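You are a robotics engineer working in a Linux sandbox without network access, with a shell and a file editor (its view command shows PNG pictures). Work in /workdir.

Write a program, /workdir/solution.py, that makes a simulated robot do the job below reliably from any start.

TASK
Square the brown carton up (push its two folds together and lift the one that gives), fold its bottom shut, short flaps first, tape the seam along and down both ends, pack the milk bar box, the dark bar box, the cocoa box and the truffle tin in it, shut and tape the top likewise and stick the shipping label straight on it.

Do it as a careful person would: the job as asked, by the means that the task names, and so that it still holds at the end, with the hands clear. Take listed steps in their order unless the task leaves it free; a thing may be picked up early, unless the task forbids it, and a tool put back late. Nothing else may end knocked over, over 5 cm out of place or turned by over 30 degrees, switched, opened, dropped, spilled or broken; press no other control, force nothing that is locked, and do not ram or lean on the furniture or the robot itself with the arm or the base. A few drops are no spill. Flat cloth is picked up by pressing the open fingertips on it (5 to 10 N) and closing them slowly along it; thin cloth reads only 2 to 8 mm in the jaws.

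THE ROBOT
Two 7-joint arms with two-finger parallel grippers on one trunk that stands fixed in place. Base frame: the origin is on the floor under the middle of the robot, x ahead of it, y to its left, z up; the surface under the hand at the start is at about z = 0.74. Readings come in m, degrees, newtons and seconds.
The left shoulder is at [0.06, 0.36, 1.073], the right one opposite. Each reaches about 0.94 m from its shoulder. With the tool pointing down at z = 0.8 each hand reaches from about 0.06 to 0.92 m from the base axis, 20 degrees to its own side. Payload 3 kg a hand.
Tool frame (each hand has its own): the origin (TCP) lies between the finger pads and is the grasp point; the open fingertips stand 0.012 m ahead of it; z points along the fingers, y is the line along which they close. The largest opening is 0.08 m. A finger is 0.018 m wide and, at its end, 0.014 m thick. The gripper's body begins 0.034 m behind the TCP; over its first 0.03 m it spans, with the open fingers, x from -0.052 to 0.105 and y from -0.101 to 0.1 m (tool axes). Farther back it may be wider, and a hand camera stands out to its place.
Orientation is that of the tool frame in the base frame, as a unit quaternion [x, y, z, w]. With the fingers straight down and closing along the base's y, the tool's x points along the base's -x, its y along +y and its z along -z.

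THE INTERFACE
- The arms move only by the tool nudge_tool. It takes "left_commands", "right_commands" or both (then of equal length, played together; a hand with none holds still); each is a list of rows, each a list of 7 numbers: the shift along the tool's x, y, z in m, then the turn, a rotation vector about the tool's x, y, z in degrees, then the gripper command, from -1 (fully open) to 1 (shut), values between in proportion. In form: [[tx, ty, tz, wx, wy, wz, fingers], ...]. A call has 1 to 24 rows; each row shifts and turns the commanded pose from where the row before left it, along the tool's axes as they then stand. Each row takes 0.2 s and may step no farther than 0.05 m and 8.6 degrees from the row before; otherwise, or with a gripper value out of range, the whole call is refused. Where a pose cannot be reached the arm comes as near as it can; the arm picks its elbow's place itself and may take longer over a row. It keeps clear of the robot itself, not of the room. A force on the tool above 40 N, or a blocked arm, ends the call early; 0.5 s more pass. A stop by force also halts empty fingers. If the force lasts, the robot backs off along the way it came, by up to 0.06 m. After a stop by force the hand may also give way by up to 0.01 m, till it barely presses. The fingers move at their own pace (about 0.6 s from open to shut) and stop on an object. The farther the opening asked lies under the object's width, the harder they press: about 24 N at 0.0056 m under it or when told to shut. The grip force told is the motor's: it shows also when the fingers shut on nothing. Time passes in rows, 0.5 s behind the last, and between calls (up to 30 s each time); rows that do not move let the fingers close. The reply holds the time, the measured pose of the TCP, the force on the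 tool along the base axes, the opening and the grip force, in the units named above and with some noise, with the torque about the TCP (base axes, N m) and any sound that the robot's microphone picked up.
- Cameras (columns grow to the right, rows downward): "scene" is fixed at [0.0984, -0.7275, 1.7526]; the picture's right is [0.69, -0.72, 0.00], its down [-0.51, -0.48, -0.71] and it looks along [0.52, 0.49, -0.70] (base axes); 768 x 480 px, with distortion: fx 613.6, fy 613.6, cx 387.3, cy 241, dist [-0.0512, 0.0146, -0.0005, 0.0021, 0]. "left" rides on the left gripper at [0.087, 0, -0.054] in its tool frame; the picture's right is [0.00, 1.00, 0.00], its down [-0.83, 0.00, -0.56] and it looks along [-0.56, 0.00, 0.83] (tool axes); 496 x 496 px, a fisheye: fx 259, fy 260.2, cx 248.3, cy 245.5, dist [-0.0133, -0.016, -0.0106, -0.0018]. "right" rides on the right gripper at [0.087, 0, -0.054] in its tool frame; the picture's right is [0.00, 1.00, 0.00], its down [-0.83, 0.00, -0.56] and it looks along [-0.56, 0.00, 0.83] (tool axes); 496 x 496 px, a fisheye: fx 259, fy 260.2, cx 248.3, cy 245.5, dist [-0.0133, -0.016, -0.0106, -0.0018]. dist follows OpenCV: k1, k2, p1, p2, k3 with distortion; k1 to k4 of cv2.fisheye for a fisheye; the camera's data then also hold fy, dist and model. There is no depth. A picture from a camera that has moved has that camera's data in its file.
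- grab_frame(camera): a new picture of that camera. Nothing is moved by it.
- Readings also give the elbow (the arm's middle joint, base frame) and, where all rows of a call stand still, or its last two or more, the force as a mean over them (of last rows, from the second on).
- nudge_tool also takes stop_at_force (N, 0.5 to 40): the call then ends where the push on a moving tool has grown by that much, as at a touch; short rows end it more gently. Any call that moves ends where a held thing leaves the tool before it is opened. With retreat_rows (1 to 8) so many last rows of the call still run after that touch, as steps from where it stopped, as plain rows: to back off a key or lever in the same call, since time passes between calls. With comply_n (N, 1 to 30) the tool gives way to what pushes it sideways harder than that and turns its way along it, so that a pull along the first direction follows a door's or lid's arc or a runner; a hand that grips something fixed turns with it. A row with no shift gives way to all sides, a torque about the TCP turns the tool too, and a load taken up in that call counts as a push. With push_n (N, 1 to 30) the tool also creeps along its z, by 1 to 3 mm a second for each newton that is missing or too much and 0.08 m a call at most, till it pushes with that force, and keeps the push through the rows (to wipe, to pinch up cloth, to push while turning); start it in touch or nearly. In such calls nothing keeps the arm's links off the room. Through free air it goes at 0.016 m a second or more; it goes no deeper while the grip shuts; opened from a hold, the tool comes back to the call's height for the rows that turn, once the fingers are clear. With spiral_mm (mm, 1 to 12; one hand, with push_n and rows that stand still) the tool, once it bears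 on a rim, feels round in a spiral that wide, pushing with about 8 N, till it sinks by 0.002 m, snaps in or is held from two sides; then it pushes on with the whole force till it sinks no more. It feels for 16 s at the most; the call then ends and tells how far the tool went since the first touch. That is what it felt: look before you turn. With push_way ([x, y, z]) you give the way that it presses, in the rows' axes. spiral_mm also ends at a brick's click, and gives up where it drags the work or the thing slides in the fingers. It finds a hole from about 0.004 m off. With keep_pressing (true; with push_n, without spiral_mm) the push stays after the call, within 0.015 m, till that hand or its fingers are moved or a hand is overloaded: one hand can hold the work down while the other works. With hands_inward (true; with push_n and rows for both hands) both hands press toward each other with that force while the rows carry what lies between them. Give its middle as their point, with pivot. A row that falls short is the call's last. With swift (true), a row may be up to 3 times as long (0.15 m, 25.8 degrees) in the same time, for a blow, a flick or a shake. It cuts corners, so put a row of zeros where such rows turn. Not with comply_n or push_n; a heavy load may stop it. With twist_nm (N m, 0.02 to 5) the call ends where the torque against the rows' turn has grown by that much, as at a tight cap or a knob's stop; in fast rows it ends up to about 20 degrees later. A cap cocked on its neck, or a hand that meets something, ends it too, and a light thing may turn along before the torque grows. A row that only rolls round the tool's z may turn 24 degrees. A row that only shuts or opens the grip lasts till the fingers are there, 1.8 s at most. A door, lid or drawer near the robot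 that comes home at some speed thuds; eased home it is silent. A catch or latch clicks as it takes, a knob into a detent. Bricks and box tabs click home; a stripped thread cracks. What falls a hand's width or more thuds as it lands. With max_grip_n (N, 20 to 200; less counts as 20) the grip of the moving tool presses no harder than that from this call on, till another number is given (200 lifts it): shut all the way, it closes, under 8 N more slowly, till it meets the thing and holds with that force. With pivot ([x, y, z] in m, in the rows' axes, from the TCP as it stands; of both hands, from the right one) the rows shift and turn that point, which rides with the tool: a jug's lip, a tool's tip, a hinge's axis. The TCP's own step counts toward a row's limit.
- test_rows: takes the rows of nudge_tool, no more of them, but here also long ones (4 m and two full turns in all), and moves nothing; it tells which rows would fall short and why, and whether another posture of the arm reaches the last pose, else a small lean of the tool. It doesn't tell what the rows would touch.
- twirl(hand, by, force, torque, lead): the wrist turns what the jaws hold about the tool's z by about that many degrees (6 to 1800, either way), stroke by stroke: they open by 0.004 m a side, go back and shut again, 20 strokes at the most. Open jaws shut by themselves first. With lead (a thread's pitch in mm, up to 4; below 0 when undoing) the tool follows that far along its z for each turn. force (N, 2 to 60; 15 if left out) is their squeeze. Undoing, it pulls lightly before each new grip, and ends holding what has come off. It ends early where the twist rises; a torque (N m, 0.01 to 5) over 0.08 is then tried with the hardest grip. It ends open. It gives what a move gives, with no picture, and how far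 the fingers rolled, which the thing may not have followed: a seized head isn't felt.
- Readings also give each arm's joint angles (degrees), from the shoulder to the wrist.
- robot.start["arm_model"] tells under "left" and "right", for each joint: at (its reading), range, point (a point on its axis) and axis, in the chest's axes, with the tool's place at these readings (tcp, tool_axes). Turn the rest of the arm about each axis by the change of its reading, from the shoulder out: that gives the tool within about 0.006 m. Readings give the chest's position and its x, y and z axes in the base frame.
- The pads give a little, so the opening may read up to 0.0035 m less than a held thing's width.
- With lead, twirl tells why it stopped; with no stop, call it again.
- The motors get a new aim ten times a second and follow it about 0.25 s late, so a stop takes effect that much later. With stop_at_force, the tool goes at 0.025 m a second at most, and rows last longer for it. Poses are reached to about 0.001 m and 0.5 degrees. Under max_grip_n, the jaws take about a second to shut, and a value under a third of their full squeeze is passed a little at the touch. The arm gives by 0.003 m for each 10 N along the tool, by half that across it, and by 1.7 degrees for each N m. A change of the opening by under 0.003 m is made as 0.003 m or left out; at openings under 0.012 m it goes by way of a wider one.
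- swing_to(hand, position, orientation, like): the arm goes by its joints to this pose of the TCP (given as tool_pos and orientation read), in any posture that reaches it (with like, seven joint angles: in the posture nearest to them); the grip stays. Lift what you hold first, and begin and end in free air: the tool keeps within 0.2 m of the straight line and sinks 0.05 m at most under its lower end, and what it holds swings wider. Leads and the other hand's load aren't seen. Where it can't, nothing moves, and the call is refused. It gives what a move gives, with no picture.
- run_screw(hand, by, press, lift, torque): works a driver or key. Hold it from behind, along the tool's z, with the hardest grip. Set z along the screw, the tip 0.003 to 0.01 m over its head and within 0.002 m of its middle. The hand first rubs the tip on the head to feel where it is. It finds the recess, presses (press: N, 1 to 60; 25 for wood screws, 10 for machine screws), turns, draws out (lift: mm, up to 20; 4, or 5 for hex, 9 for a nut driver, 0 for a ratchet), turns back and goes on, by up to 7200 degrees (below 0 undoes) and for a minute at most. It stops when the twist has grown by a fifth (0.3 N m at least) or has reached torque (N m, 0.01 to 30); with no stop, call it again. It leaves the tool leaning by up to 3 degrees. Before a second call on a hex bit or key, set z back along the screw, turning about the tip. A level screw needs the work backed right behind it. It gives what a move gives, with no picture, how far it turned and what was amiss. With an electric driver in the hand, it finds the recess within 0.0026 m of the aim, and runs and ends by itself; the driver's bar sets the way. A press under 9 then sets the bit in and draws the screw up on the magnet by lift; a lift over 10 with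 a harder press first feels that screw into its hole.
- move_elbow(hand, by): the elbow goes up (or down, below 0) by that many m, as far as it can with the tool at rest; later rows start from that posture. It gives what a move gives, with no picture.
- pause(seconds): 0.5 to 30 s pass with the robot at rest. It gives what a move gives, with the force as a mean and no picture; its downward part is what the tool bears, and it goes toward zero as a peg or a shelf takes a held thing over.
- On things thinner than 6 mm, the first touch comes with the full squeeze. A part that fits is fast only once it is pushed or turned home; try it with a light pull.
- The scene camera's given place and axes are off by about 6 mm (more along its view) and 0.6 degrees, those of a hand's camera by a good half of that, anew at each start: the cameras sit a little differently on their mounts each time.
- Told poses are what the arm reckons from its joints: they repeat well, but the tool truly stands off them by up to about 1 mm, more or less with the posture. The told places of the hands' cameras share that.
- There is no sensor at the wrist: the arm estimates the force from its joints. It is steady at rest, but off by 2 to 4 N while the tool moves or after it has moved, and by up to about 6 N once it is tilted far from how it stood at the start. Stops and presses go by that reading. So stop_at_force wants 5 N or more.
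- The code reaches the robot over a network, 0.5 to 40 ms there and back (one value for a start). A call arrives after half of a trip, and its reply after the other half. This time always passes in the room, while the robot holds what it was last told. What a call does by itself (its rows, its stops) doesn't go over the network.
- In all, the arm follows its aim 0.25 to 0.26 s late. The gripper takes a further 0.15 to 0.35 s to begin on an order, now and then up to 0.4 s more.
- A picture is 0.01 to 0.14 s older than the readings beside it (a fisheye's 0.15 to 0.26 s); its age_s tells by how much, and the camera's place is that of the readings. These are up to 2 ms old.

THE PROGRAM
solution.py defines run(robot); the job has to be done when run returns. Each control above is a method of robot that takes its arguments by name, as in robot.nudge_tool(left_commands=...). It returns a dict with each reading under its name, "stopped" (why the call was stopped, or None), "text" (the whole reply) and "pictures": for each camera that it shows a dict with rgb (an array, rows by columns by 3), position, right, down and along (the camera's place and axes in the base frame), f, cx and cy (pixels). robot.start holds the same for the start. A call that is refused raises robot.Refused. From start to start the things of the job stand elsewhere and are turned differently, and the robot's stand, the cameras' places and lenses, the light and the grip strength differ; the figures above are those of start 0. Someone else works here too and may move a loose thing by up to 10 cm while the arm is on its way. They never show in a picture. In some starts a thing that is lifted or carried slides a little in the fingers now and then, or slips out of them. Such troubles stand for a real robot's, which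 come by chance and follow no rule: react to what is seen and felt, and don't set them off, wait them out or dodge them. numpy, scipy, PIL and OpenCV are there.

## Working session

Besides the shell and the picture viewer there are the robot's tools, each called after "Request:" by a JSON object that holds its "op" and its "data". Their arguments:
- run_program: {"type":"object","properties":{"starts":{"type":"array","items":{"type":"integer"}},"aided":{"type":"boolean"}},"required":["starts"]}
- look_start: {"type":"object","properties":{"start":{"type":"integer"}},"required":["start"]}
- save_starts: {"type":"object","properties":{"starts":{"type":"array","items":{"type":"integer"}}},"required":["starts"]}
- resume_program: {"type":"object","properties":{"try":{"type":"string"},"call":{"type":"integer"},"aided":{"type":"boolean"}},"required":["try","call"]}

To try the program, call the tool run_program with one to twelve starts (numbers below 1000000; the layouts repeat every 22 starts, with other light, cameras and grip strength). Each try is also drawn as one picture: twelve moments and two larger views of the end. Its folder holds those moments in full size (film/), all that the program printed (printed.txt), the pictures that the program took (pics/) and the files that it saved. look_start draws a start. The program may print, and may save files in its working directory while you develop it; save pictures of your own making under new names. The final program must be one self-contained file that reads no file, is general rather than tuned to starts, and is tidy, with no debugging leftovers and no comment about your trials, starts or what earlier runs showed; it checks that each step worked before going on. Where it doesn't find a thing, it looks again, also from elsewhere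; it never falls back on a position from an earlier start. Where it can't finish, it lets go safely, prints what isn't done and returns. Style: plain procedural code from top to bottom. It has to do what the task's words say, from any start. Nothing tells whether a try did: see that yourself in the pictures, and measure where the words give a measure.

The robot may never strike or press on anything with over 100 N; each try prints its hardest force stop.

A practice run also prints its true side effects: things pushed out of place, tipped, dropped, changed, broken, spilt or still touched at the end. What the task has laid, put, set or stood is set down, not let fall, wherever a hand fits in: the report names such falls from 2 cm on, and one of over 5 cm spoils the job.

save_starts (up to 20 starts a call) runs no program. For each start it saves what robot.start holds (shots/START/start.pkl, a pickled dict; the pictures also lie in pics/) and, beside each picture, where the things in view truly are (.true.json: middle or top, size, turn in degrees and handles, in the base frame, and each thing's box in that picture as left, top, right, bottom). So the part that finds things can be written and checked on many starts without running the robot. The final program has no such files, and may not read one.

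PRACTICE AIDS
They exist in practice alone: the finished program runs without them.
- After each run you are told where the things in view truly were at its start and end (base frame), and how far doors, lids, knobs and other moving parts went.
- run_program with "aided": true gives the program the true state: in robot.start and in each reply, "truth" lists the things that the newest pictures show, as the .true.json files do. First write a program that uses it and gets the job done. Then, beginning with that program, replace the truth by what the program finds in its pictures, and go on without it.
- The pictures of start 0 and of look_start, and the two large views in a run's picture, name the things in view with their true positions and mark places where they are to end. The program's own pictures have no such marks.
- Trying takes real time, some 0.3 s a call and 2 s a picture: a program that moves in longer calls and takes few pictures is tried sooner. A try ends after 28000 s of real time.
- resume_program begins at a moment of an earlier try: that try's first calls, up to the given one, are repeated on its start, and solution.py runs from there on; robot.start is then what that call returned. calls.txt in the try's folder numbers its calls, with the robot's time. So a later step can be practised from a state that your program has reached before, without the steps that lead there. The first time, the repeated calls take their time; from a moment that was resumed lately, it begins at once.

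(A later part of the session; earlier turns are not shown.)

```bash
cd /workdir; cat src/job.py
```

```text
# ---------------------------------------------------------------- the carton
# Its frame lies amid the walls: x along the long walls away from the robot, y to the left, z toward
# the flaps that are worked on. A flap's angle is 0 when it goes on straight from its wall, 90 when shut.

FLAT_SPOT = vec(0.65, -0.21)
LYING_PLACE = vec(0.68, -0.22, 30)
STANDING_PLACE = vec(0.67, -0.215, -45)
SHUT_PLACE = vec(0.685, -0.2, -18)
TURNED_PLACE = vec(0.65, -0.19, -5)
PACK_PLACE = vec(0.64, -0.163, -35)
CLEAR_HEIGHT = 0.1


def centre_height(floored):
    return 0.0522 if floored else 0.126


def box_frame(place=None, raised=0.0):
    box = S['box']
    return upright(box['place'] if place is None else place, TABLE + centre_height(box['floored']) + raised)


def lying_frame(place, a):
    R = rot(Z, place[2]) @ np.column_stack([-Y, Z, -X])
    return vec(place[0], place[1], TABLE) + R @ vec(0.075 * cos(a), 0.0036 + 0.075 * sin(a), 0), R


def hinge(side):
    """The middle of the hinge of the flap on the wall whose outward normal is side."""
    return side * 0.112 + Z * 0.047 if side[0] else side * 0.0767 + Z * 0.051


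def rise(*hands):
    """Take the hands up above the carton, and nearer to the trunk where the arm would be stretched."""
    tops = {hand: at_height(S['aim'][hand], max(TABLE + S['ceiling'] + 0.03, S['aim'][hand][0][2])) for hand in hands}
    for hand in hands:
        for _ in range(6):
            if solve(hand, tops[hand], reading(hand, 'joint angles'), 0) is None:
                tops[hand] = shifted(tops[hand], -0.015 * X)
    go(**{hand: [top] for hand, top in tops.items()})


def stand_by(hand):
    """Take a hand out of the other's way."""
    rise(hand)
    travel(hand, (vec(0.5, 0.4 if hand == 'left' else -0.5, 1.08), axes(-Z, Y)))


def holds(hand, gap):
    return abs(reading(hand, 'finger_gap') - gap) < 0.004


def release(hand):
    set_jaws(**{hand: min(0.08, reading(hand, 'finger_gap') + 0.016)})
    del S['loads'][hand]
    go_one(hand, backed(S['aim'][hand], 0.01), shifted(backed(S['aim'][hand], 0.01), 0.09 * Z))


def set_down(hand, pose):
    """Lower what a hand holds onto the table at this pose and let go of it."""
    go_one(hand, shifted(pose, 0.03 * Z), step=0.03)
    go_one(hand, shifted(pose, -0.001 * Z), touch=8)
    release(hand)


def above(pose):
    return at_height(pose, max(TABLE + S['ceiling'] + 0.06, pose[0][2]))


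def in_turn(looks):
    """The looks, beginning with another one each time that the same trouble has come again."""
    return np.roll(looks, -S['repeats'], 0)


def watch(what, target, find):
    """Both hands withdraw and look at the target from their own sides; if find sees nothing, from elsewhere."""
    rise(*HANDS)
    S['jaws'].update(left=0.08, right=0.08)
    apart = [max(0, 0.2 - side * (S['aim'][hand][0][1] - target[1])) * side * Y for hand, side in zip(HANDS, (1, -1))]
    go_both([shifted(S['aim'][hand], by) for hand, by in zip(HANDS, apart)])
    for bearing, tilt in in_turn([(45, 42), (70, 40), (40, 52)]):
        for hand, side in zip(HANDS, (1, -1)):
            travel(hand, camera_pose(target, -side * bearing, tilt, 0.45))
        found = find([picture(hand) for hand in HANDS])
        if found is not None:
            return found
    raise Trouble('%s is not to be seen' % what)


def peer(hand, what, looks, find):
    """One hand takes one look (x, y, bearing, tilt) at the table after another, until find sees the thing."""
    rise(hand)
    for x, y, bearing, tilt in in_turn(looks):
        travel(hand, camera_pose(vec(x, y, TABLE), bearing, tilt, 0.4))
        found = find([picture(hand)])
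        if found is not None:
            return found
    raise Trouble('%s is not to be seen' % what)


def near(seen, place, distance, degrees):
    return seen is not None and np.linalg.norm(seen[:2] - place[:2]) < distance and abs(seen[2] - place[2]) < degrees


def look_at_carton(**expected):
    """Find the carton anew: on its side, as long as it has not been seen standing, else on its end."""
    def find(views):
        lying = S['lying'] and find_lying(views, *S['lying'])
        box = S['box'] if lying else find_box(views, S['box'])
        return box and (lying, box)

    S['box'].update(expected)
    middle = vec(0.69, -0.25) if S['lying'] else S['box']['place'][:2]
    S['lying'], S['box'] = watch('the carton', vec(*middle, TABLE + min(S['ceiling'] / 2, 0.126 - 0.06 * S['box']['floored'])), find)


def approach(pair, opening):
    """Both hands go above their poses."""
    top = TABLE + S['ceiling'] + 0.04
    S['jaws'].update(left=opening, right=opening)
    for hand, pose in reversed(list(zip(HANDS, pair))):
        travel(hand, at_height(pose, max(top, pose[0][2])))


# ---------------------------------------------------------------- squaring the carton up

def slide_flat(start, goal):
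    """Drag the flat carton under the right hand's fingertips; it turns only as long as it slides, so to and fro."""
    def press(place, height):
        return on(upright(place), (vec(0, -0.075, 0.012 + height), axes(-Z, -X)))

    stand_by('left')
    travel('right', press(start, 0.12))
    go_one('right', press(start, 0.03))
    if not go_one('right', press(start, 0.004), touch=6):
        height = S['at']['right'][0][2] - TABLE - 0.012 - 0.003
        shares = span(0, 1, 4 / max(abs(goal[2] - start[2]), 1))[1:-1]
        way = [start + (goal - start) * k + 0.012 * (-1) ** i * X for i, k in enumerate(shares)]
        go_one('right', *[press(place, height) for place in [start, *way, goal]], step=0.01, turn=2)
        log('drag', dev('right'), '%.4f' % height)  # DEV
        S['lying'] = goal, S['lying'][1]


def fold_poses(place, a, rock=0.0, apart=0.0, below=0.012, raised=0.0):
    """Fingers against the two folds of the lying carton, opened to the angle a and rocked on its corner."""
    board = 0.0036
    corner = vec(-0.11, board * max(cos(rock), cos(a - rock) if rock > 17 else 0))
    left = corner + 0.22 * vec(cos(rock), sin(rock))
    right = corner + 0.15 * vec(-cos(a - rock), sin(a - rock))
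    out = board * max(sin(a - rock), sin(rock)) + apart + 0.009
    frame = upright(place, TABLE + raised)
    return [on(frame, (vec(0, left[0] + out, left[1] - board + 0.013), axes(-Z, X))),
            on(frame, (vec(0, right[0] - out, max(0.001, right[1] - below) + 0.012), axes(-Z, -X)))]


def open_flat(flat):
    """Push the two folds together, lift the one that gives and open the carton past square."""
    def folds(*where, place=flat, **how):
        return [shifted(pose, up * Z) for pose, up in zip(fold_poses(place, *where, **how), ups)]

    def opening(a):
        squeeze, below = np.interp(a, [8, 20, 40, 60], [0.0165, 0.009, 0.006, 0.002]), np.interp(a, [26, 45], [0.007, 0.012])
        return folds(a, max(0, a - 47), -squeeze, below)

    def easing(a):
        return folds(a, max(0, a - 49), np.interp(a, [45, 56], [0.015, -0.002]), raised=np.interp(a, [66, 72], [0.001, 0.003]),
                     place=flat + (LYING_PLACE - flat) * min((96 - a) / 24, 1))

    approach(fold_poses(flat, 0, apart=0.012, raised=0.1), 0.08)
    go_both(fold_poses(flat, 0, apart=0.012, raised=0.035))
    seen = find_lying([picture(hand) for hand in HANDS], *S['lying'])
    expect(seen and near(seen[0], flat, 0.01, 3), 'the flat carton is not where it was')
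    go_both(fold_poses(flat, 0, apart=0.012, raised=0.01), step=0.01)
    go_both(fold_poses(flat, 0, apart=0.012, raised=-0.003), step=0.003)
    ups = [S['at'][hand][0][2] - TABLE - 0.013 + gap for hand, gap in zip(HANDS, (0.0005, 0.001))]  # felt on the table
    log('felt', np.array(ups) * 1e3, dev('left'), dev('right'))  # DEV
    expect(max(ups) < 0.004, 'the fingers do not get down beside the folds')
    S['ceiling'] = 0.27
    try:
        go_both(folds(0, apart=0.012, raised=0.0005), folds(0), step=0.003)
        go_both(opening(2), step=0.002)
        go_both(*[opening(a) for a in np.r_[span(2, 26, 1.1), span(29, 96, 3)]])
        go_both(*[easing(a) for a in np.r_[span(96, 72, 1.5), span(70, 45, 2)]])
    except Trouble:
        go_both([shifted(S['aim'][hand], side * 0.05 * Y + 0.002 * Z) for hand, side in zip(HANDS, (1, -1))], step=0.01)
        raise
    S['ceiling'], S['lying'] = 0.14, (LYING_PLACE, 41)


def flap_pinch(side, a, along, lean=0, bend=0):
    """Jaws on the rim of the left (side 1) or right (-1) long flap, bent outward by bend."""
    B = rot(X, -side * bend)
    root = vec(side * 0.075 * cos(a) + along, side * 0.075 * sin(a), 0.051)
    return root + B @ vec(0, side * 0.0018, 0.063), B @ rot(Y, lean) @ axes(-Z, Y)


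def check_pinch(*hands):
    for hand in hands:
        expect(0.0012 < reading(hand, 'finger_gap') < 0.007, 'the %s jaws do not hold the flap' % hand)


def stand_up(place, a):
    """Take the lying carton by its upper bottom flap and stand it on its top flaps."""
    start, end = lying_frame(place, a), upright(STANDING_PLACE, TABLE + 0.126)
    pinch = flap_pinch(1, a, -0.075 * cos(a))
    entry = on(start, (pinch[0], rot(X, -12) @ pinch[1]))
    stand_by('left')
    S['jaws']['right'] = 0.05
    travel('right', shifted(backed(entry, 0.07), 0.2 * Z), like=(-37, 27, 18, 151, 129, 82, -93))
    go_one('right', backed(entry, 0.06), entry, step=0.02)
    set_jaws(right=0)
    check_pinch('right')
    S['ceiling'] = 0.26
    way = []
    for k in span(0, 1, 0.067)[1:]:
        R = rot(Z, (STANDING_PLACE[2] + 90 - place[2]) * k) @ rot(start[1][:, 0], -90 * k) @ start[1]
        height = 0.127 * sin(90 * k) + (0.075 * sin(a) + 0.004) * cos(90 * k) + 0.012
        way.append(on(at_height((start[0] + (end[0] - start[0]) * k, R), TABLE + height), pinch))
    go_one('right', *way)
    check_pinch('right')
    go_one('right', on(end, pinch), step=0.003)
    set_jaws(right=0.03)
    S['box']['a'] = a + 9


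def erect():
    """Bring the flat carton to where both hands reach its folds, open it and stand it up."""
    for _ in range(12):
        if not S['lying']:
            return
        place, a = S['lying']
        S['ceiling'] = max(0.08, 0.04 + 0.15 * sin(a))
        goal = vec(*FLAT_SPOT, np.clip(place[2], 5, 12))
        if a > 25:
            stand_up(place, a)
        elif near(place, goal, 0.012, 8):
            open_flat(place)
        else:
            slide_flat(place, goal)
        look_at_carton()
    raise Trouble('the carton does not come to stand')


def long_pinches(frame, a, bends=(0, 0)):
    return [on(frame, flap_pinch(side, a, -side * 0.075, -side * 22, bend)) for side, bend in zip((1, -1), bends)]


def pinch_long_flaps():
    pair = long_pinches(box_frame(), S['box']['a'], -S['box']['flaps'][2:])
    approach([backed(pose, 0.05) for pose in pair], 0.04)
    go_both([backed(pose, 0.05) for pose in pair])
    go_both(pair, step=0.02)
    set_jaws(left=0, right=0)
    check_pinch(*HANDS)


def slide_by_flaps(place, a, bends=(0, 0), raised=0.0):
    start = S['box']['place']
    go_both(*[long_pinches(box_frame(start + (place - start) * k, raised), a, bends) for k in span(0, 1, 0.1)],
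            long_pinches(box_frame(place), a, bends))
    S['box']['place'] = place


def splay_long_flaps(bends):
    """Bend the pinched flaps outward, so that they stay out of the way, and let go of them."""
    frame, a = box_frame(), S['box']['a']
    start, rest = -S['box']['flaps'][2:], 0.556 * (bends - 10)
    go_both(*[long_pinches(frame, a, start + (bends - start) * k) for k in span(0, 1, 0.08)])
    go_both(*[long_pinches(frame, a, bends + (rest - bends) * k) for k in span(0, 1, 0.2)])
    S['box']['flaps'][2:] = -rest
    release_flaps()


def release_flaps():
    set_jaws(left=0.04, right=0.04)
    go_both([backed(S['aim'][hand], 0.05) for hand in HANDS])


def set_square():
    """Fold the walls past square, so that they spring back to it, and bring the carton to where it is shut."""
    pinch_long_flaps()
    frame = box_frame(raised=0.004)
    go_both(*[long_pinches(frame, a) for a in span(S['box']['a'], 135, 3)])
    call('pause', seconds=5)
    go_both(*[long_pinches(frame, a) for a in span(135, 89, 4)])
    S['box']['a'] = 89
    slide_by_flaps(SHUT_PLACE, 89, raised=0.004)
    check_pinch(*HANDS)
    splay_long_flaps(vec(62, 62))
    look_at_carton()
    expect(abs(S['box']['a'] - 90) < 7, 'the carton is not square')


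# ---------------------------------------------------------------- folding the flaps

def flap_push(side, angle, lean, radius, out=0.0, face=1):
    """Fingers, leaning outward, against a flap's outer (1) or inner (-1) face, or its rim where that comes first."""
    along, normal = cos(angle) * Z - sin(angle) * side, face * (cos(angle) * side + sin(angle) * Z)
    z, x = -cos(lean) * Z - sin(lean) * side, cos(lean) * side - sin(lean) * Z
    if face * (angle + lean) < 0:
        tip = hinge(side) + 0.075 * along + 0.0018 * normal + face * 0.009 * x + (0.075 - radius) * z
    else:
        tip = hinge(side) + radius * along + normal * (0.0018 + 0.009 * abs(x @ normal))
    return on(box_frame(), (tip - 0.012 * z + face * out * side, axes(z, np.cross(z, x))))


def fold_short_flaps():
    """Both hands crease the short flaps well past shut, so that they stay low."""
    def pair(angle, out=0.0):
        radius = np.interp(angle, [30, 130], [0.06, 0.044])
        return [flap_push(-X, angle, np.interp(angle, [-20, 20], [10, 22]), radius, out), flap_push(X, angle, 0, radius, out)]

    start = min(S['box']['flaps'][:2].min(), -5)
    approach(pair(start, 0.012), 0.05)
    go_both(pair(start, 0.012), step=0.02)
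    go_both(*[pair(angle) for angle in span(start, 135, 5)])
    go_both(*[pair(angle) for angle in span(135, 55, 10)])
    look_at_carton(flaps=np.r_[65, 65, S['box']['flaps'][2:]])
    expect(S['box']['flaps'][:2].min() > 18, 'a short flap stands up')


def fold_long_flaps():
    """The right hand holds the short flaps down while the left folds its long flap; then the right folds its own."""
    def push(side, angle, out=0.0):
        pose = flap_push(side, angle, np.interp(angle, [-10, 70], [10, 30]), np.interp(angle, [45, 120], [0.058, 0.03]), out)
        return shifted(pose, -0.025 * box_frame()[1][:, 0])

    def hold(height):
        return on(box_frame(), (vec(0, -0.05, height + 0.012), axes(-Z, -X)))

    left, right = np.minimum(S['box']['flaps'][2:], -10)
    approach([push(Y, left, 0.015), hold(0.14)], 0.06)
    S['jaws']['right'] = 0.08
    go_both([push(Y, left, 0.015), hold(0.09)], step=0.02)
    go_one('right', hold(0.044), step=0.01)
    go_one('left', *[push(Y, angle) for angle in span(left, 90, 5)], shifted(push(Y, 90), -0.002 * Z))
    above = at_height(push(-Y, right, 0.025), hold(0.14)[0][2])
    go_one('right', hold(0.14), above, push(-Y, right, 0.025), step=0.03)
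    go_one('right', *[push(-Y, angle) for angle in span(right, 90, 5)])
    call('pause', seconds=2)
    go_both(*[(push(Y, angle), push(-Y, angle)) for angle in span(90, 30, 10)], (push(Y, 30, 0.04), push(-Y, 30, 0.04)))
    look_at_carton(flaps=vec(85, 85, 48, 48))
< truncated lines 345-877 >
...n(bearing), 0) for k in span(0, far, 0.015)]
            if not all(fits(name, place, solids, gap) for place in way[1:]):
                continue
            if grasp_room_at_best(name, way[-1], solids) < 0.01:
                continue
            for press in presses:
                poses = [on(upright(place), press) for place in way]
                if (all(clearance(points @ R.T + p, solids) > 0.003 for p, R in poses)
                        and all(posture('left', pose) is not None for pose in (poses[0], poses[-1]))):
                    log('slide', name, start, '->', way[-1])  # DEV
                    S['jaws']['left'] = 0.02
                    travel('left', above(poses[0]))
                    go_one('left', shifted(poses[0], 0.015 * Z), step=0.03)
                    if not go_one('left', shifted(poses[0], -0.008 * Z), touch=6):
                        height = S['at']['left'][0][2] - 0.003
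                        go_one('left', at_height(poses[0], height), at_height(poses[-1], height), step=0.008)
                    S['astray'].add(name)
                    look_at_goods(name)
                    return True
    return False


def grasp_room_at_best(name, place, solids):
    grasp = best_grasp(name, place, moving_grasps(name), solids)
    return 0 if grasp is None else grasp_room(name, on(upright(place), grasp), solids)


def take_good(name, grasp):
    """Lift a good off the table; False if it is not where it was, or is not caught."""
    pose = on(good_frame(name, S['goods'][name]), grasp)
    S['jaws']['left'] = width(name) + 0.016
    travel('left', above(pose))
    go_one('left', shifted(pose, 0.04 * Z), step=0.03)
    seen = find_good([picture('left')], name, S['goods'][name])
    if near(seen, S['goods'][name], 0.008, 6):
        pose = on(good_frame(name, seen), grasp)
        S['astray'].add(name)
        if go_one('left', shifted(pose, 0.03 * Z), pose, touch=8):
            set_jaws(left=0)
            if holds('left', width(name)):
                S['loads']['left'] = pose
                go_one('left', at_height(pose, TABLE + min(0.17, S['ceiling'] + 0.03)))
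                expect(holds('left', width(name)), 'the %s has slipped' % name)
                return True
            set_jaws(left=width(name) + 0.016)
    log('missed', name, dev('left'))  # DEV
    return False


def move_good(name, carton=None):
    """Set a good down where it lies well; False if there is no way to do so now."""
    grasp = best_grasp(name, S['goods'][name], moving_grasps(name), obstacles(name, carton))
    place = None if grasp is None else free_place(name, grasp, carton)
    log('move', name, S['goods'][name], '->', place)  # DEV
    if place is None:
        return False
    if take_good(name, grasp):
        S['goods'][name] = place
        travel('left', above(on(upright(place), grasp)))
        set_down('left', on(upright(place), grasp))
        S['astray'].remove(name)
    look_at_goods(name)
    return True


def look_at_goods(*needed):
    """Find the goods on the table anew, from more places if the needed ones do not show at once or may have fallen."""
    def find(view):
        views.extend(view)
        for name in unseen[:]:
            if name in S['astray']:
                place = find_fallen(views, name) if len(views) > 2 else None
            else:
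                place = find_good(view, name, S['goods'][name])
            if place is not None:
                S['goods'][name] = place
                if len(place) == 3:
                    S['astray'].discard(name)
                unseen.remove(name)
        return None if set(needed) & set(unseen) else True

    unseen, views = list(S['goods']), []
    looks = [(0.71, 0.12, 0, 22), (0.73, 0.28, 0, 22), (0.75, 0.08, -50, 30), (0.83, 0.1, 180, 0), (0.62, 0.05, 0, 22)]
    peer('left', ' or '.join('the ' + name for name in needed), looks, find)


def make_room():
    """Move the goods that lie where the carton is worked on, or too near to be taken beside it."""
    look_at_goods(*(S['astray'] or GOODS))
    for _ in range(8):
        awkward = [name for name in GOODS if len(S['goods'][name]) > 3] or [name for name in GOODS if not lies_well(name, S['goods'])]
        if not any(move_good(name) for name in awkward) and not any(slide_out(name, None) for name in awkward):
            break
    log('awkward', awkward)  # DEV
    if not gun_lies_at(gun_parking(), 0.01, 5):
        take_gun()
        lay_gun(gun_parking())
    look_at_carton()


def packing_pose(name, raised, aside):
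    """The hand's pose with the good at its place in the carton, or one place aside; raised, it is nearer the middle and more upright."""
    *grasp, spot, droop, roll = PACKING[name]
    half, spot, roll = S['halves'][name], spot + 0.061 * aside * X, roll + 18 * aside
    lowest = half[0] * sin(droop) + half[1] * abs(sin(roll)) * cos(droop) + ('tin' in name) * 2 * S['halves']['cocoa box'][2]
    spot = spot * vec(np.interp(raised, [0.01, 0.04, 0.15], [1, 0.9, 0.6]), 1, 1) + (lowest + raised - 0.0522) * Z
    R = rot(Z, -90) @ rot(Y, np.interp(raised, [0.06, 0.15], [droop, 5])) @ rot(X, np.interp(raised, [0.04, 0.15], [roll, max(roll, 3)]))
    return on(on(box_frame(), (spot, R)), grasp_on(name, *grasp))


def stow(name):
    """Lower the good that the left hand holds into the carton, until it rests low enough for the flaps to shut over it."""
    def way(*heights):
        return [packing_pose(name, height, aside) for height in heights]

    over = at_height(packing_pose(name, 0.15, 0), TABLE + 0.235)
    travel('left', (vec(0.68, 0.14, TABLE + 0.17), over[1]))
    go_one('left', (vec(0.68, 0.08, TABLE + 0.235), over[1]), over)
    for aside, most in ((0, 0.014), (-1, 0.014), (1, 0.014)) if 'tin' in name else [(0, 0.052)]:
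        expect(holds('left', width(name)), 'the %s has slipped' % name)
        go_one('left', *way(0.06), step=0.02)
        go_one('left', *way(0.04, 0.01, -0.001), touch=7)
        high = S['at']['left'][0][2] - way(0)[0][0][2]
        picture('left'); log('placed', name, aside, '%.1f' % (high * 1e3), dev('left'), TRUTH[name]['centre'], TRUTH[name]['tilt']); held_off(name)  # DEV
        if high < most:
            set_jaws(left=width(name) + 0.01)
            del S['loads']['left']
        go_one('left', *way(max(high, 0.04), 0.06), over, step=0.03)
        if high < most:
            return
    raise Trouble('the %s does not go down' % name)


def lies_inside(name):
    travel('left', camera_pose(box_frame()[0], 40, 20, 0.31))
    view = picture('left')
    log('inside', name, ['%.3f' % share_inside(view, other) for other in GOODS], TRUTH[name]['centre'], TRUTH[name]['tilt'])  # DEV
    return share_inside(view, name) > (0.08 if 'cocoa' in name else 0.04)


def pack(name):
    for _ in range(6):
        if name in S['astray'] and lies_inside(name):
            del S['goods'][name]
            look_at_carton()
            return
        look_at_goods(name)
        carton = S['box']['place']
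        grasp = best_grasp(name, S['goods'][name], packing_grasps(name), solids_near(name, S['goods'], carton))
        if grasp is None:
            expect(move_good(name, carton) or slide_out(name, carton), 'the %s lies where it cannot be taken' % name)
        elif take_good(name, grasp):
            stow(name)
    raise Trouble('the %s could not be packed' % name)


# ---------------------------------------------------------------- the label

def label_pinch(frame, along, up, pitch):
    """The left hand's pose at the near end of the label, whose frame is given, pitched down toward it."""
    return on(frame, (vec(along, 0, up), axes(vec(cos(pitch), 0, -sin(pitch)), vec(sin(pitch), 0, cos(pitch)))))


def look_at_label():
    looks = [(0.81, 0.1, 0, 24), (0.82, 0.25, 0, 24), (0.85, 0.0, -30, 35), (0.85, 0.1, 180, 0)]
    S['label'] = peer('left', 'the label', looks, lambda views: find_label(views, S['label']))


def take_label():
    """Pinch the end that hangs over the feeder and peel the label off."""
    look_at_label()
    frame = upright(S['label'], TABLE + 0.075)
    S['jaws']['left'] = 0.03
    travel('left', label_pinch(frame, -0.13, 0.2, 40), like=(45, 25, -35, 118, -25, 0, -45))
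    go_one('left', label_pinch(frame, -0.09, 0.007, 40))
    settle('left')
    go_one('left', label_pinch(frame, -0.051, 0.007, 40), step=0.01)
    S['jaws']['left'] = 0.018
    go_one('left', label_pinch(frame, -0.041, 0.02, 40), step=0.002)
    set_jaws(left=0)
    go_one('left', label_pinch(frame, -0.036, 0.067, 40), label_pinch(frame, -0.03, 0.12, 40), step=0.005)
    go_one('left', label_pinch(frame, -0.06, 0.17, 40))


def stick_label():
    """Lay the label along the left long flap, pin its far end, let go of the near one and press all of it on."""
    def dab(along, height, lean=0):
        R = rot(Y, lean) @ axes(-Z, -Y)
        return on(frame, (vec(along, 0, height + 0.009 * sin(lean)) - 0.012 * R[:, 2], R))

    take_label()
    frame = on(box_frame(), (vec(0, 0.036, 0.0528), np.eye(3)))
    go_one('left', label_pinch(frame, -0.011, 0.13, 40))
    settle('left')
    go_one('left', *[label_pinch(frame, *way) for way in ((-0.011, 0.08, 40), (-0.028, 0.06, 45), (-0.039, 0.033, 50))], step=0.005)
    S['jaws']['right'] = 0.04
    travel('right', shifted(dab(0.05, 0.1, 10), -0.2 * frame[1][:, 1]))
    go_one('right', dab(0.06, 0.05, 12), dab(0.04, 0.01, 12), step=0.03)
    go_one('right', dab(0.04, -0.005, 12), step=0.003)
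    set_jaws(left=0.02)
    go_one('left', label_pinch(frame, -0.055, 0.033, 50), step=0.004)
    go_one('left', label_pinch(frame, -0.09, 0.04, 50), step=0.004)
    go_one('left', shifted(label_pinch(frame, -0.1, 0.06, 50), 0.2 * frame[1][:, 1]))
    stand_by('left')
    go_one('right', dab(0.04, 0.008, 12), dab(0.03, 0.03))
    for along in span(0.028, -0.046, 0.019):
        go_one('right', dab(along, 0.012), dab(along, -0.005), dab(along, -0.005), dab(along, 0.012), step=0.004)
    place = vec(*frame[0][:2], S['box']['place'][2])
    seen = watch('the label on the carton', frame[0], lambda views: find_stuck_label(views, place))
    log('label', seen - place, 'q%.2f' % S['support'], TRUTH['shipping label']['centre'], TRUTH['shipping label']['yaw'], TRUTH['shipping label']['foot_top_z'])  # DEV
    expect(near(seen, place, 0.02, 8), 'the label is not straight')


# ---------------------------------------------------------------- the job

def survey():
    """Each hand looks round from above its side of the table, to check its camera and to find the things."""
    go(**{hand: [at_height(S['aim'][hand], 1.08)] for hand in HANDS})
    views = {hand: [] for hand in HANDS}
    for hand, side, point in (('right', -1, vec(0.62, -0.42, 1.13)), ('left', 1, vec(0.62, 0.12, 1.13))):
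        for bearing, tilt in ((0, 12), (60, 30), (-60, 30), (0, 42)):
            travel(hand, camera_pose(point, side * bearing, tilt, 0))
            views[hand].append(picture(hand))
        calibrate(views[hand], [])
    lying, S['gun'] = find_lying(views['right'] + views['left'], None, 2), find_gun(views['right'])
    S['goods'] = {name: find_good(views['left'], name) for name in GOODS}
    flat = 'board', lambda x: lying_shape(np.r_[x, 1.5]), lying and lying[0]
    calibrate(views['right'], [flat, ('red', gun_shape(0), S['gun'] and S['gun'][0])])
    calibrate(views['left'], [flat] + [(GOOD_TINTS[name], good_shape(name), S['goods'][name]) for name in GOODS])
    S['lying'], S['edges'], S['label'] = lying or S['lying'], find_edges(views['left']), find_label(views['left'])
    if lying is None:
        look_at_carton()
    look_at_gun()
    S['gun_home'] = S['gun'][0]
    if S['label'] is None:
        look_at_label()


def bring_back():
    pinch_long_flaps()
    slide_by_flaps(SHUT_PLACE, S['box']['a'], -S['box']['flaps'][2:])
    release_flaps()
    look_at_carton()
    expect(near(S['box']['place'], SHUT_PLACE, 0.015, 6), 'the carton has not come along')


def let_go():
    """After a mishap: take both hands clear of the work, and set down what they still carry."""
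    for hand in HANDS:
        pose = S['aim'][hand]
        if hand in S['loads']:
            go_one(hand, shifted(pose, 0.06 * Z), step=0.02)
        elif pose[0][2] < TABLE + S['ceiling'] + 0.03:
            set_jaws(**{hand: S['jaws'][hand] or 0.04})
            go_one(hand, backed(pose, 0.03), step=0.02)
    rise(*HANDS)
    for hand, pose in list(S['loads'].items()):
        if reading(hand, 'finger_gap') > 0.01:
            stand_by('left' if hand == 'right' else 'right')
            go_one(hand, shifted(S['aim'][hand], (pose[0][1] - S['aim'][hand][0][1]) * 0.6 * Y))
            travel(hand, above(pose))
            set_down(hand, pose)
    S['loads'] = {}


def attempt(step, *arguments):
    """Do a step; where it goes wrong, let go, look at the carton anew and try again. Tells whether it got done."""
    troubles, S['repeats'] = [], 0
    while len(troubles) < 8:
        try:
            if troubles:
                let_go()
                look_at_carton()
            step(*arguments)
            return True
        except Trouble as trouble:
            print('%s: %s' % (step.__name__, trouble))
            dev_trouble()  # DEV
            S['repeats'] = troubles.count(str(trouble))
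            troubles.append(str(trouble))
    return False


def run(robot):
    S.update(robot=robot, chest=vec(*robot.start['chest position']), at={}, heard='', jaws=dict(left=0.08, right=0.08), loads={},
             mounts={hand: (np.zeros(3), np.eye(3)) for hand in HANDS}, greys={}, ceiling=0.08, lying=(None, 2),
             halves={name: half_size(name) for name in GOODS}, astray=set(),
             box={'place': STANDING_PLACE, 'a': 50, 'floored': False, 'flaps': np.zeros(4)})
    robot.start.setdefault('arm_model', MODEL)  # DEV
    S['model'] = {hand: {key: np.array(value) for key, value in robot.start['arm_model'][hand].items()} for hand in HANDS}
    note(robot.start)
    S['aim'] = dict(S['at'])
    job = [('finding the things', survey), ('making room', make_room),
           ('opening the carton', erect), ('squaring it up', set_square),
           ('folding the short bottom flaps', fold_short_flaps), ('folding the long bottom flaps', fold_long_flaps),
           ('taping the bottom', tape_seam), ('turning the carton over', turn_over), ('opening its top', open_top),
           *[('packing the ' + name, pack, name) for name in GOODS],
           ('folding the short top flaps', fold_short_flaps), ('sliding the carton back', bring_back),
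           ('folding the long top flaps', fold_long_flaps), ('taping the top', tape_seam), ('sticking the label on', stick_label)]
    for i, (_, *step) in enumerate(job):
        if not dev_step(i, job): continue  # DEV
        if not attempt(*step):
            attempt(let_go)
            print('Not done: %s.' % ', '.join(what for what, *_ in job[i:]))
            return
    dev_step(len(job), job)  # DEV
    print('The carton is packed, taped and labelled.')
```

```bash
cd /workdir; sed -n 343,620p src/job.py
```

```text
    go_both(*[(push(Y, angle), push(-Y, angle)) for angle in span(90, 30, 10)], (push(Y, 30, 0.04), push(-Y, 30, 0.04)))
    look_at_carton(flaps=vec(85, 85, 48, 48))
    expect(S['box']['flaps'][2:].min() > 33, 'a long flap stands up')
    S['bare'] = set(range(18))


# ---------------------------------------------------------------- taping
# The gun's frame: x toward its nose, y toward the roll's side, z along the roller's axle.

GUN_GRASP = vec(-0.037, -0.016, 0.002), axes(vec(sin(16), 0, -cos(16)), Y)
GUN_POSTURE = (-10, 32, 9, 93, 85, 61, 46)
# How it may lie, by its roll from lying on its side plate: the height of its middle and the rise of its nose.
GUN_LIES = {0: (0.029, 0), 180: (0.027, 4), -90: (0.049, 20), 90: (0.045, 7), 270: (0.077, -36)}
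RIGHTING_PLACE = vec(0.7, -0.63, 0)
HUB, ROLLER = vec(0.038, 0.01, 0), vec(0.1415, -0.0505, 0)
CORNER = 0.012 * math.pi / 2
SEAM = 0.2272
END_STRETCHES = np.array([(0.006, 0.015), (0.026, 0.036), (0.044, 0.049)])


def gun_frame(place, lie=0):
    height, rise = GUN_LIES[lie]
    return on(upright(place, TABLE + height), (np.zeros(3), rot(Y, -rise) @ rot(X, lie)))


def gun_parking():
    """Where the gun is out of the way of the work: its own place, if that is far enough to the right."""
    home = S['gun_home']
    return home if home[1] < -0.575 else vec(home[0], -0.63, 0)


def gun_grasp(place):
    return on(gun_frame(place), GUN_GRASP)


def look_at_gun():
    looks = [(0.75, -0.6, 0, 22), (0.8, -0.42, 0, 22), (0.87, -0.3, 180, 0), (0.83, -0.62, 180, 0), (0.62, -0.5, 0, 10),
             (0.72, -0.8, 0, 35), (0.87, -0.45, 180, 0)]
    if S['gun']:
        looks.insert(0, (*np.clip(S['gun'][0][:2], (0.62, -0.68), (0.8, -0.25)), 0, 22))
    S['gun'] = peer('right', 'the tape gun', looks, lambda views: find_gun(views, S['gun']))


def gun_lies_at(place, distance, degrees):
    return S['gun'] is not None and S['gun'][1] == 0 and near(S['gun'][0], place, distance, degrees)


def is_free(pose, opening=0.05):
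    """Can the right hand get down to this pose, clear of the carton, the gun's nose and a handle that stands up?"""
    frame = gun_frame(*S['gun'])
    solids = [(on(frame, (vec(0.13, -0.04, 0), np.eye(3))), vec(0.024, 0.024, 0.028))]
    if S['gun'][1] % 180:
        solids.append((on(frame, (vec(-0.089, -0.016, 0), np.eye(3))), vec(0.07, 0.02, 0.025)))
    if not S['lying']:
        solids.append((upright(S['box']['place']), vec(0.12, 0.085, centre_height(S['box']['floored']) + 0.06)))
    return (clearance(placed(pose, hand_points(opening)), solids + solids_near(None, S['goods'], None)) > 0.005
            and all(posture('right', backed(pose, by), 0.4) is not None for by in (0, 0.12)))


def get_over(pose):
    """The right hand goes over a pose, above the carton's height or as near to that as it reaches."""
    tops = [blend(above(pose), pose, k) for k in span(0, 1, 0.1)]
    travel('right', next((top for top in tops if posture('right', top, 0.4) is not None), pose))


def grip_gun(grasp, thickness=0.0215):
    """Shut the right jaws on the gun by this grasp; False if it is not where it was, or is not caught."""
    place, lie = S['gun']
    pose = on(gun_frame(place, lie), grasp)
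    S['jaws']['right'] = thickness + 0.0285
    get_over(backed(pose, 0.12))
    go_one('right', backed(pose, 0.12), backed(pose, 0.05))
    seen, support = fit([picture('right')], 'red', gun_shape(lie), place, vec(0.02, 0.02, 12))
    log('gun hover', ((seen - place) * [1e3, 1e3, 1]).round(1), 'q%.2f' % support)  # DEV
    if support > (0.3 if lie % 180 else 0.6) and near(seen, place, 0.015, 8):
        pose = on(gun_frame(seen, lie), grasp)
        if go_one('right', backed(pose, 0.04), pose, touch=10):
            set_jaws(right=0)
            log('gun grip', dev('right'))  # DEV
            if holds('right', thickness):
                S['loads']['right'], S['gun'] = pose, None
                return True
            set_jaws(right=thickness + 0.0285)
    go_one('right', backed(S['aim']['right'], 0.06))
    return False


def poke(*ways):
    """Bring the shut right fingertips, as upright as they can be, to the start of one of the ways; returns their poses along it."""
    for pitch, yaw in grid((0, 20, 40, 52, 62), (180, 90, 0, 140, 220)):
        R = rot(Z, yaw) @ rot(Y, pitch) @ axes(-Z, Y)
        for way in ways:
            poses = [(spot + 0.009 * sin(pitch) * Z - 0.012 * R[:, 2], R) for spot in way]
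            if is_free(poses[0], 0.004):
                log('poke', way[0], pitch, yaw)  # DEV
                S['jaws']['right'] = 0.004
                get_over(backed(poses[0], 0.06))
                go_one('right', shifted(poses[0], 0.015 * Z), step=0.03)
                return poses
    raise Trouble('the tape gun lies where it cannot be taken')


def pull_gun():
    """Drag a gun that the jaws cannot get at, under the fingertips, to the open part of the table."""
    place, lie = S['gun']
    start = vec(*placed(gun_frame(place, lie), vec(0.035, -0.003, 0))[:2], TABLE + 0.057)
    goal = vec(0.725 + 0.055 * cos(place[2]), -0.58 + 0.03 * sin(place[2]), start[2])
    way = poke([start, np.minimum(start, (0.84, -0.56, 1)), goal])
    if not go_one('right', shifted(way[0], -0.018 * Z), touch=6):
        height = S['at']['right'][0][2] - 0.007
        go_one('right', *[at_height(pose, height) for pose in way], step=0.01)
        log('pulled', dev('right'))  # DEV
        S['gun'] = place + goal - start, lie


def push_gun():
    """Push a gun that stands on its edge sideways, if it can be done toward the open part of the table."""
    frame = gun_frame(*S['gun'])
    top = placed(frame, HUB) + 0.03 * Z
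    side = frame[1][:, 2] * np.sign(frame[1][:, 2] @ (vec(0.74, -0.62, 0) - top))
    go_one('right', *poke(*[(top - 0.062 * way, top + 0.045 * way) for way in (side, -side)]), step=0.01)


def tip_gun():
    """Take a gun that stands on its edge by its roll, roller or handle, slide it to the open part of the table and tip it onto its plate.

    False if the hand cannot get at it."""
    def tipped(yaw, angle):
        frame = gun_frame(RIGHTING_PLACE + yaw * Z, lie)
        foot, R = vec(*placed(frame, HUB - 0.027 * Z)[:2], TABLE), rot(np.cross(frame[1][:, 2], Z), angle)
        return on((foot + R @ (frame[0] - foot) + 0.002 * Z, R @ frame[1]), grasp)

    def works(yaw):
        return (placed(tipped(yaw, 45), hand_points(0.08))[:, 2].min() > TABLE + 0.005
                and all(posture('right', pose, 0.6) is not None for pose in (tipped(yaw, 45), backed(tipped(yaw, 45), 0.06), tipped(yaw, 0))))

    frame, lie = gun_frame(*S['gun']), S['gun'][1]
    for part, pitch, way in grid(range(3), (0, 20, -20, 40, -40, 58, -58), (1, -1)):
        z = rot(Z, pitch) @ -frame[1][2]
        spot, thickness = [(HUB - 0.04 * z, 0.0515), (ROLLER, 0.0515), (vec(-0.11, -0.016, 0), 0.0335)][part]
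        grasp = spot, axes(z, way * Z)
        yaw = next(filter(works, (0, 45, -45, 90, -90, 180)), None) if is_free(on(frame, grasp), thickness + 0.0285) else None
        if yaw is not None:
            break
    else:
        return False
    log('tip', pitch, yaw, part, way)  # DEV
    if grip_gun(grasp, thickness):
        go_one('right', *route('right', tipped(yaw, 0))[0], step=0.02, turn=5)
        go_one('right', *[tipped(yaw, angle) for angle in span(0, 45, 5)], step=0.01)
        set_jaws(right=0.08)
        del S['loads']['right']
        go_one('right', backed(S['aim']['right'], 0.06), step=0.02)
    return True


def right_gun():
    """Lift a gun that lies amiss by its butt, so that it swings down between the pads, and tip it over its nose onto its plate.

    False if the hand cannot get at the butt."""
    def grasp(way, pitch):
        return vec(-0.138, -0.016, 0.002 * face), axes(vec(sin(pitch), 0, -face * cos(pitch)), way * Y)

    def tipping(slope):
        nose = vec(0.1535, -0.016, np.interp(slope, [20, 50], [0.003, -0.003]))
        lean = np.interp(slope, [5, 45], [0, 55 - pitch])
        return on(upright(RIGHTING_PLACE), (nose + rot(Y, slope) @ vec(-0.2915, 0, 0.028), axes(vec(sin(lean), 0, -cos(lean)), way * Y)))

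    face = cos(S['gun'][1])
    for pitch, way in grid((0, 25, -25), (face, -face)):
        pose = on(gun_frame(*S['gun']), grasp(way, pitch))
        if is_free(pose) and posture('right', shifted(pose, 0.3 * Z), 0.4) is not None:
            break
    else:
        return False
    if grip_gun(grasp(way, pitch)):
        go_one('right', shifted(S['aim']['right'], 0.3 * Z), step=0.02)
        travel('right', shifted(tipping(85), 0.035 * Z))
        hang_off()  # DEV
        go_one('right', *[tipping(slope) for slope in span(85, 0, 3)], step=0.02)
        hang_off()  # DEV
        S['gun'] = RIGHTING_PLACE, 0
        release('right')
    return True


def take_gun():
    for _ in range(9):
        look_at_gun()
        place, lie = S['gun']
        apart = S['lying'] or place[1] < -0.52
        if lie % 180:
            if not tip_gun():
                push_gun()
        elif apart and lie == 0 and is_free(gun_grasp(place)):
            if grip_gun(GUN_GRASP):
                go_one('right', shifted(S['aim']['right'], 0.03 * Z), step=0.01)
                expect(holds('right', 0.0215), 'the tape gun has slipped')
                return
        elif not (apart and right_gun()):
            pull_gun()
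    raise Trouble('the tape gun could not be taken')


def carry_gun(pose, like=None):
    """Bring the gun over or under a pose of the hand, keeping it low over the table."""
    hull = (brick((-0.153, -0.063, -0.029), (0.153, 0.063, 0.029)) - GUN_GRASP[0]) @ GUN_GRASP[1]
    way = [S['aim']['right']] + route('right', pose, like)[0]
    way = [blend(a, b, k) for a, b in zip(way, way[1:]) for k in (0.5, 1)]
    go_one('right', *[at_height(pose, TABLE + 0.03 - (hull @ pose[1][2]).min()) for pose in way], step=0.03)


def lay_gun(place):
    carry_gun(gun_grasp(place))
    set_down('right', gun_grasp(place))
    S['gun'] = place, 0
    look_at_gun()
    expect(gun_lies_at(place, 0.03, 20), 'the tape gun does not lie where it should')


def check_gun():
    """The left hand looks whether the handle is still at its place between the right pads."""
    def shape(x):
        p, R = on(GUN_GRASP, (vec(x[0], 0, x[1]), rot(Y, x[2])))
        return [placed(S['at']['right'], (gun_handle() - p) @ R)]

    travel('left', camera_pose(shape(np.zeros(3))[0].mean(0), -45, 60, 0.33))
    slide, support = fit([picture('left')], 'red', shape, np.zeros(3), vec(0.01, 0.01, 5))
    log('sits', (slide * [1e3, 1e3, 1]).round(1), 'q%.2f' % support)  # DEV
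    expect(support > 0.5 and np.linalg.norm(slide[:2]) < 0.009 and abs(slide[2]) < 6, 'the tape gun has slid in the jaws')


def roller_pose(run, slope, press):
    """The hand's pose with the roller pressed on the seam, run from the far top edge, the nose down by slope."""
    radius = 0.012 - press
    far, near = np.clip(run / CORNER, 0, 1) * 90, np.clip((run - CORNER - SEAM) / CORNER, 0, 1) * 90
    along = np.clip(run - CORNER, 0, SEAM)
    down = max(-run, run - 2 * CORNER - SEAM, 0)
    roller = vec(SEAM / 2 - along + radius * cos(far + near), 0, 0.0528 - down + radius * sin(far + near))
    R = rot(Y, slope) @ rot(X, 90)
    return on(on(box_frame(), (roller - R @ ROLLER, R)), GUN_GRASP)


def roll_on(stretch, start, end, slope, press, most, more):
    """Roll over a stretch, and again with more press until its tape is heard to run; returns the press to go on with."""
    for trial in np.arange(press, most + 1e-4, more):
        S['heard'] = ''
        go_one('right', roller_pose(start, slope, trial), roller_pose(end, slope, trial), step=0.004)
        S['bare'] -= set(range(stretch, stretch + S['heard'].count('rip')))
        if stretch not in S['bare']:
            S.setdefault('rolls', []).append('%.0f%s' % (trial * 1000, '*' * (S['heard'].count('rip') - 1) + 'S' * ('snap' in S['heard'])))  # DEV
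            return trial
    S.setdefault('rolls', []).append('-')  # DEV
    return press


def run_tape():
    """The left hand holds the flaps shut while the right runs the gun up the far wall, along the seam and down."""
    frame = box_frame()

    def end_hold(height):
        return on(frame, (vec(-0.08, 0, height) + rot(Y, -25) @ vec(0, 0, 0.0158), rot(Y, -25) @ axes(-Z, Y)))

    def side_hold(height, out=0.05):
        R = rot(X, -35) @ axes(-Z, X)
        return on(frame, (vec(-0.03, out, height + 0.005) - 0.012 * R[:, 2], R))

    ready = roller_pose(-0.049, 78, -0.025)
    aside = shifted(ready, frame[1] @ vec(-0.03, -0.2, 0.04))
    upended = vec(0.72, -0.6, TABLE + 0.23), ready[1]
    carry_gun(upended, GUN_POSTURE)
    go_one('right', aside, step=0.03)
    travel('right', aside, like=GUN_POSTURE)
    go_one('right', shifted(ready, frame[1] @ vec(0, -0.1, 0)), ready, step=0.03)
    settle('right')
    S['jaws']['left'] = 0.06
    check_gun()
    travel('left', end_hold(0.15))
```

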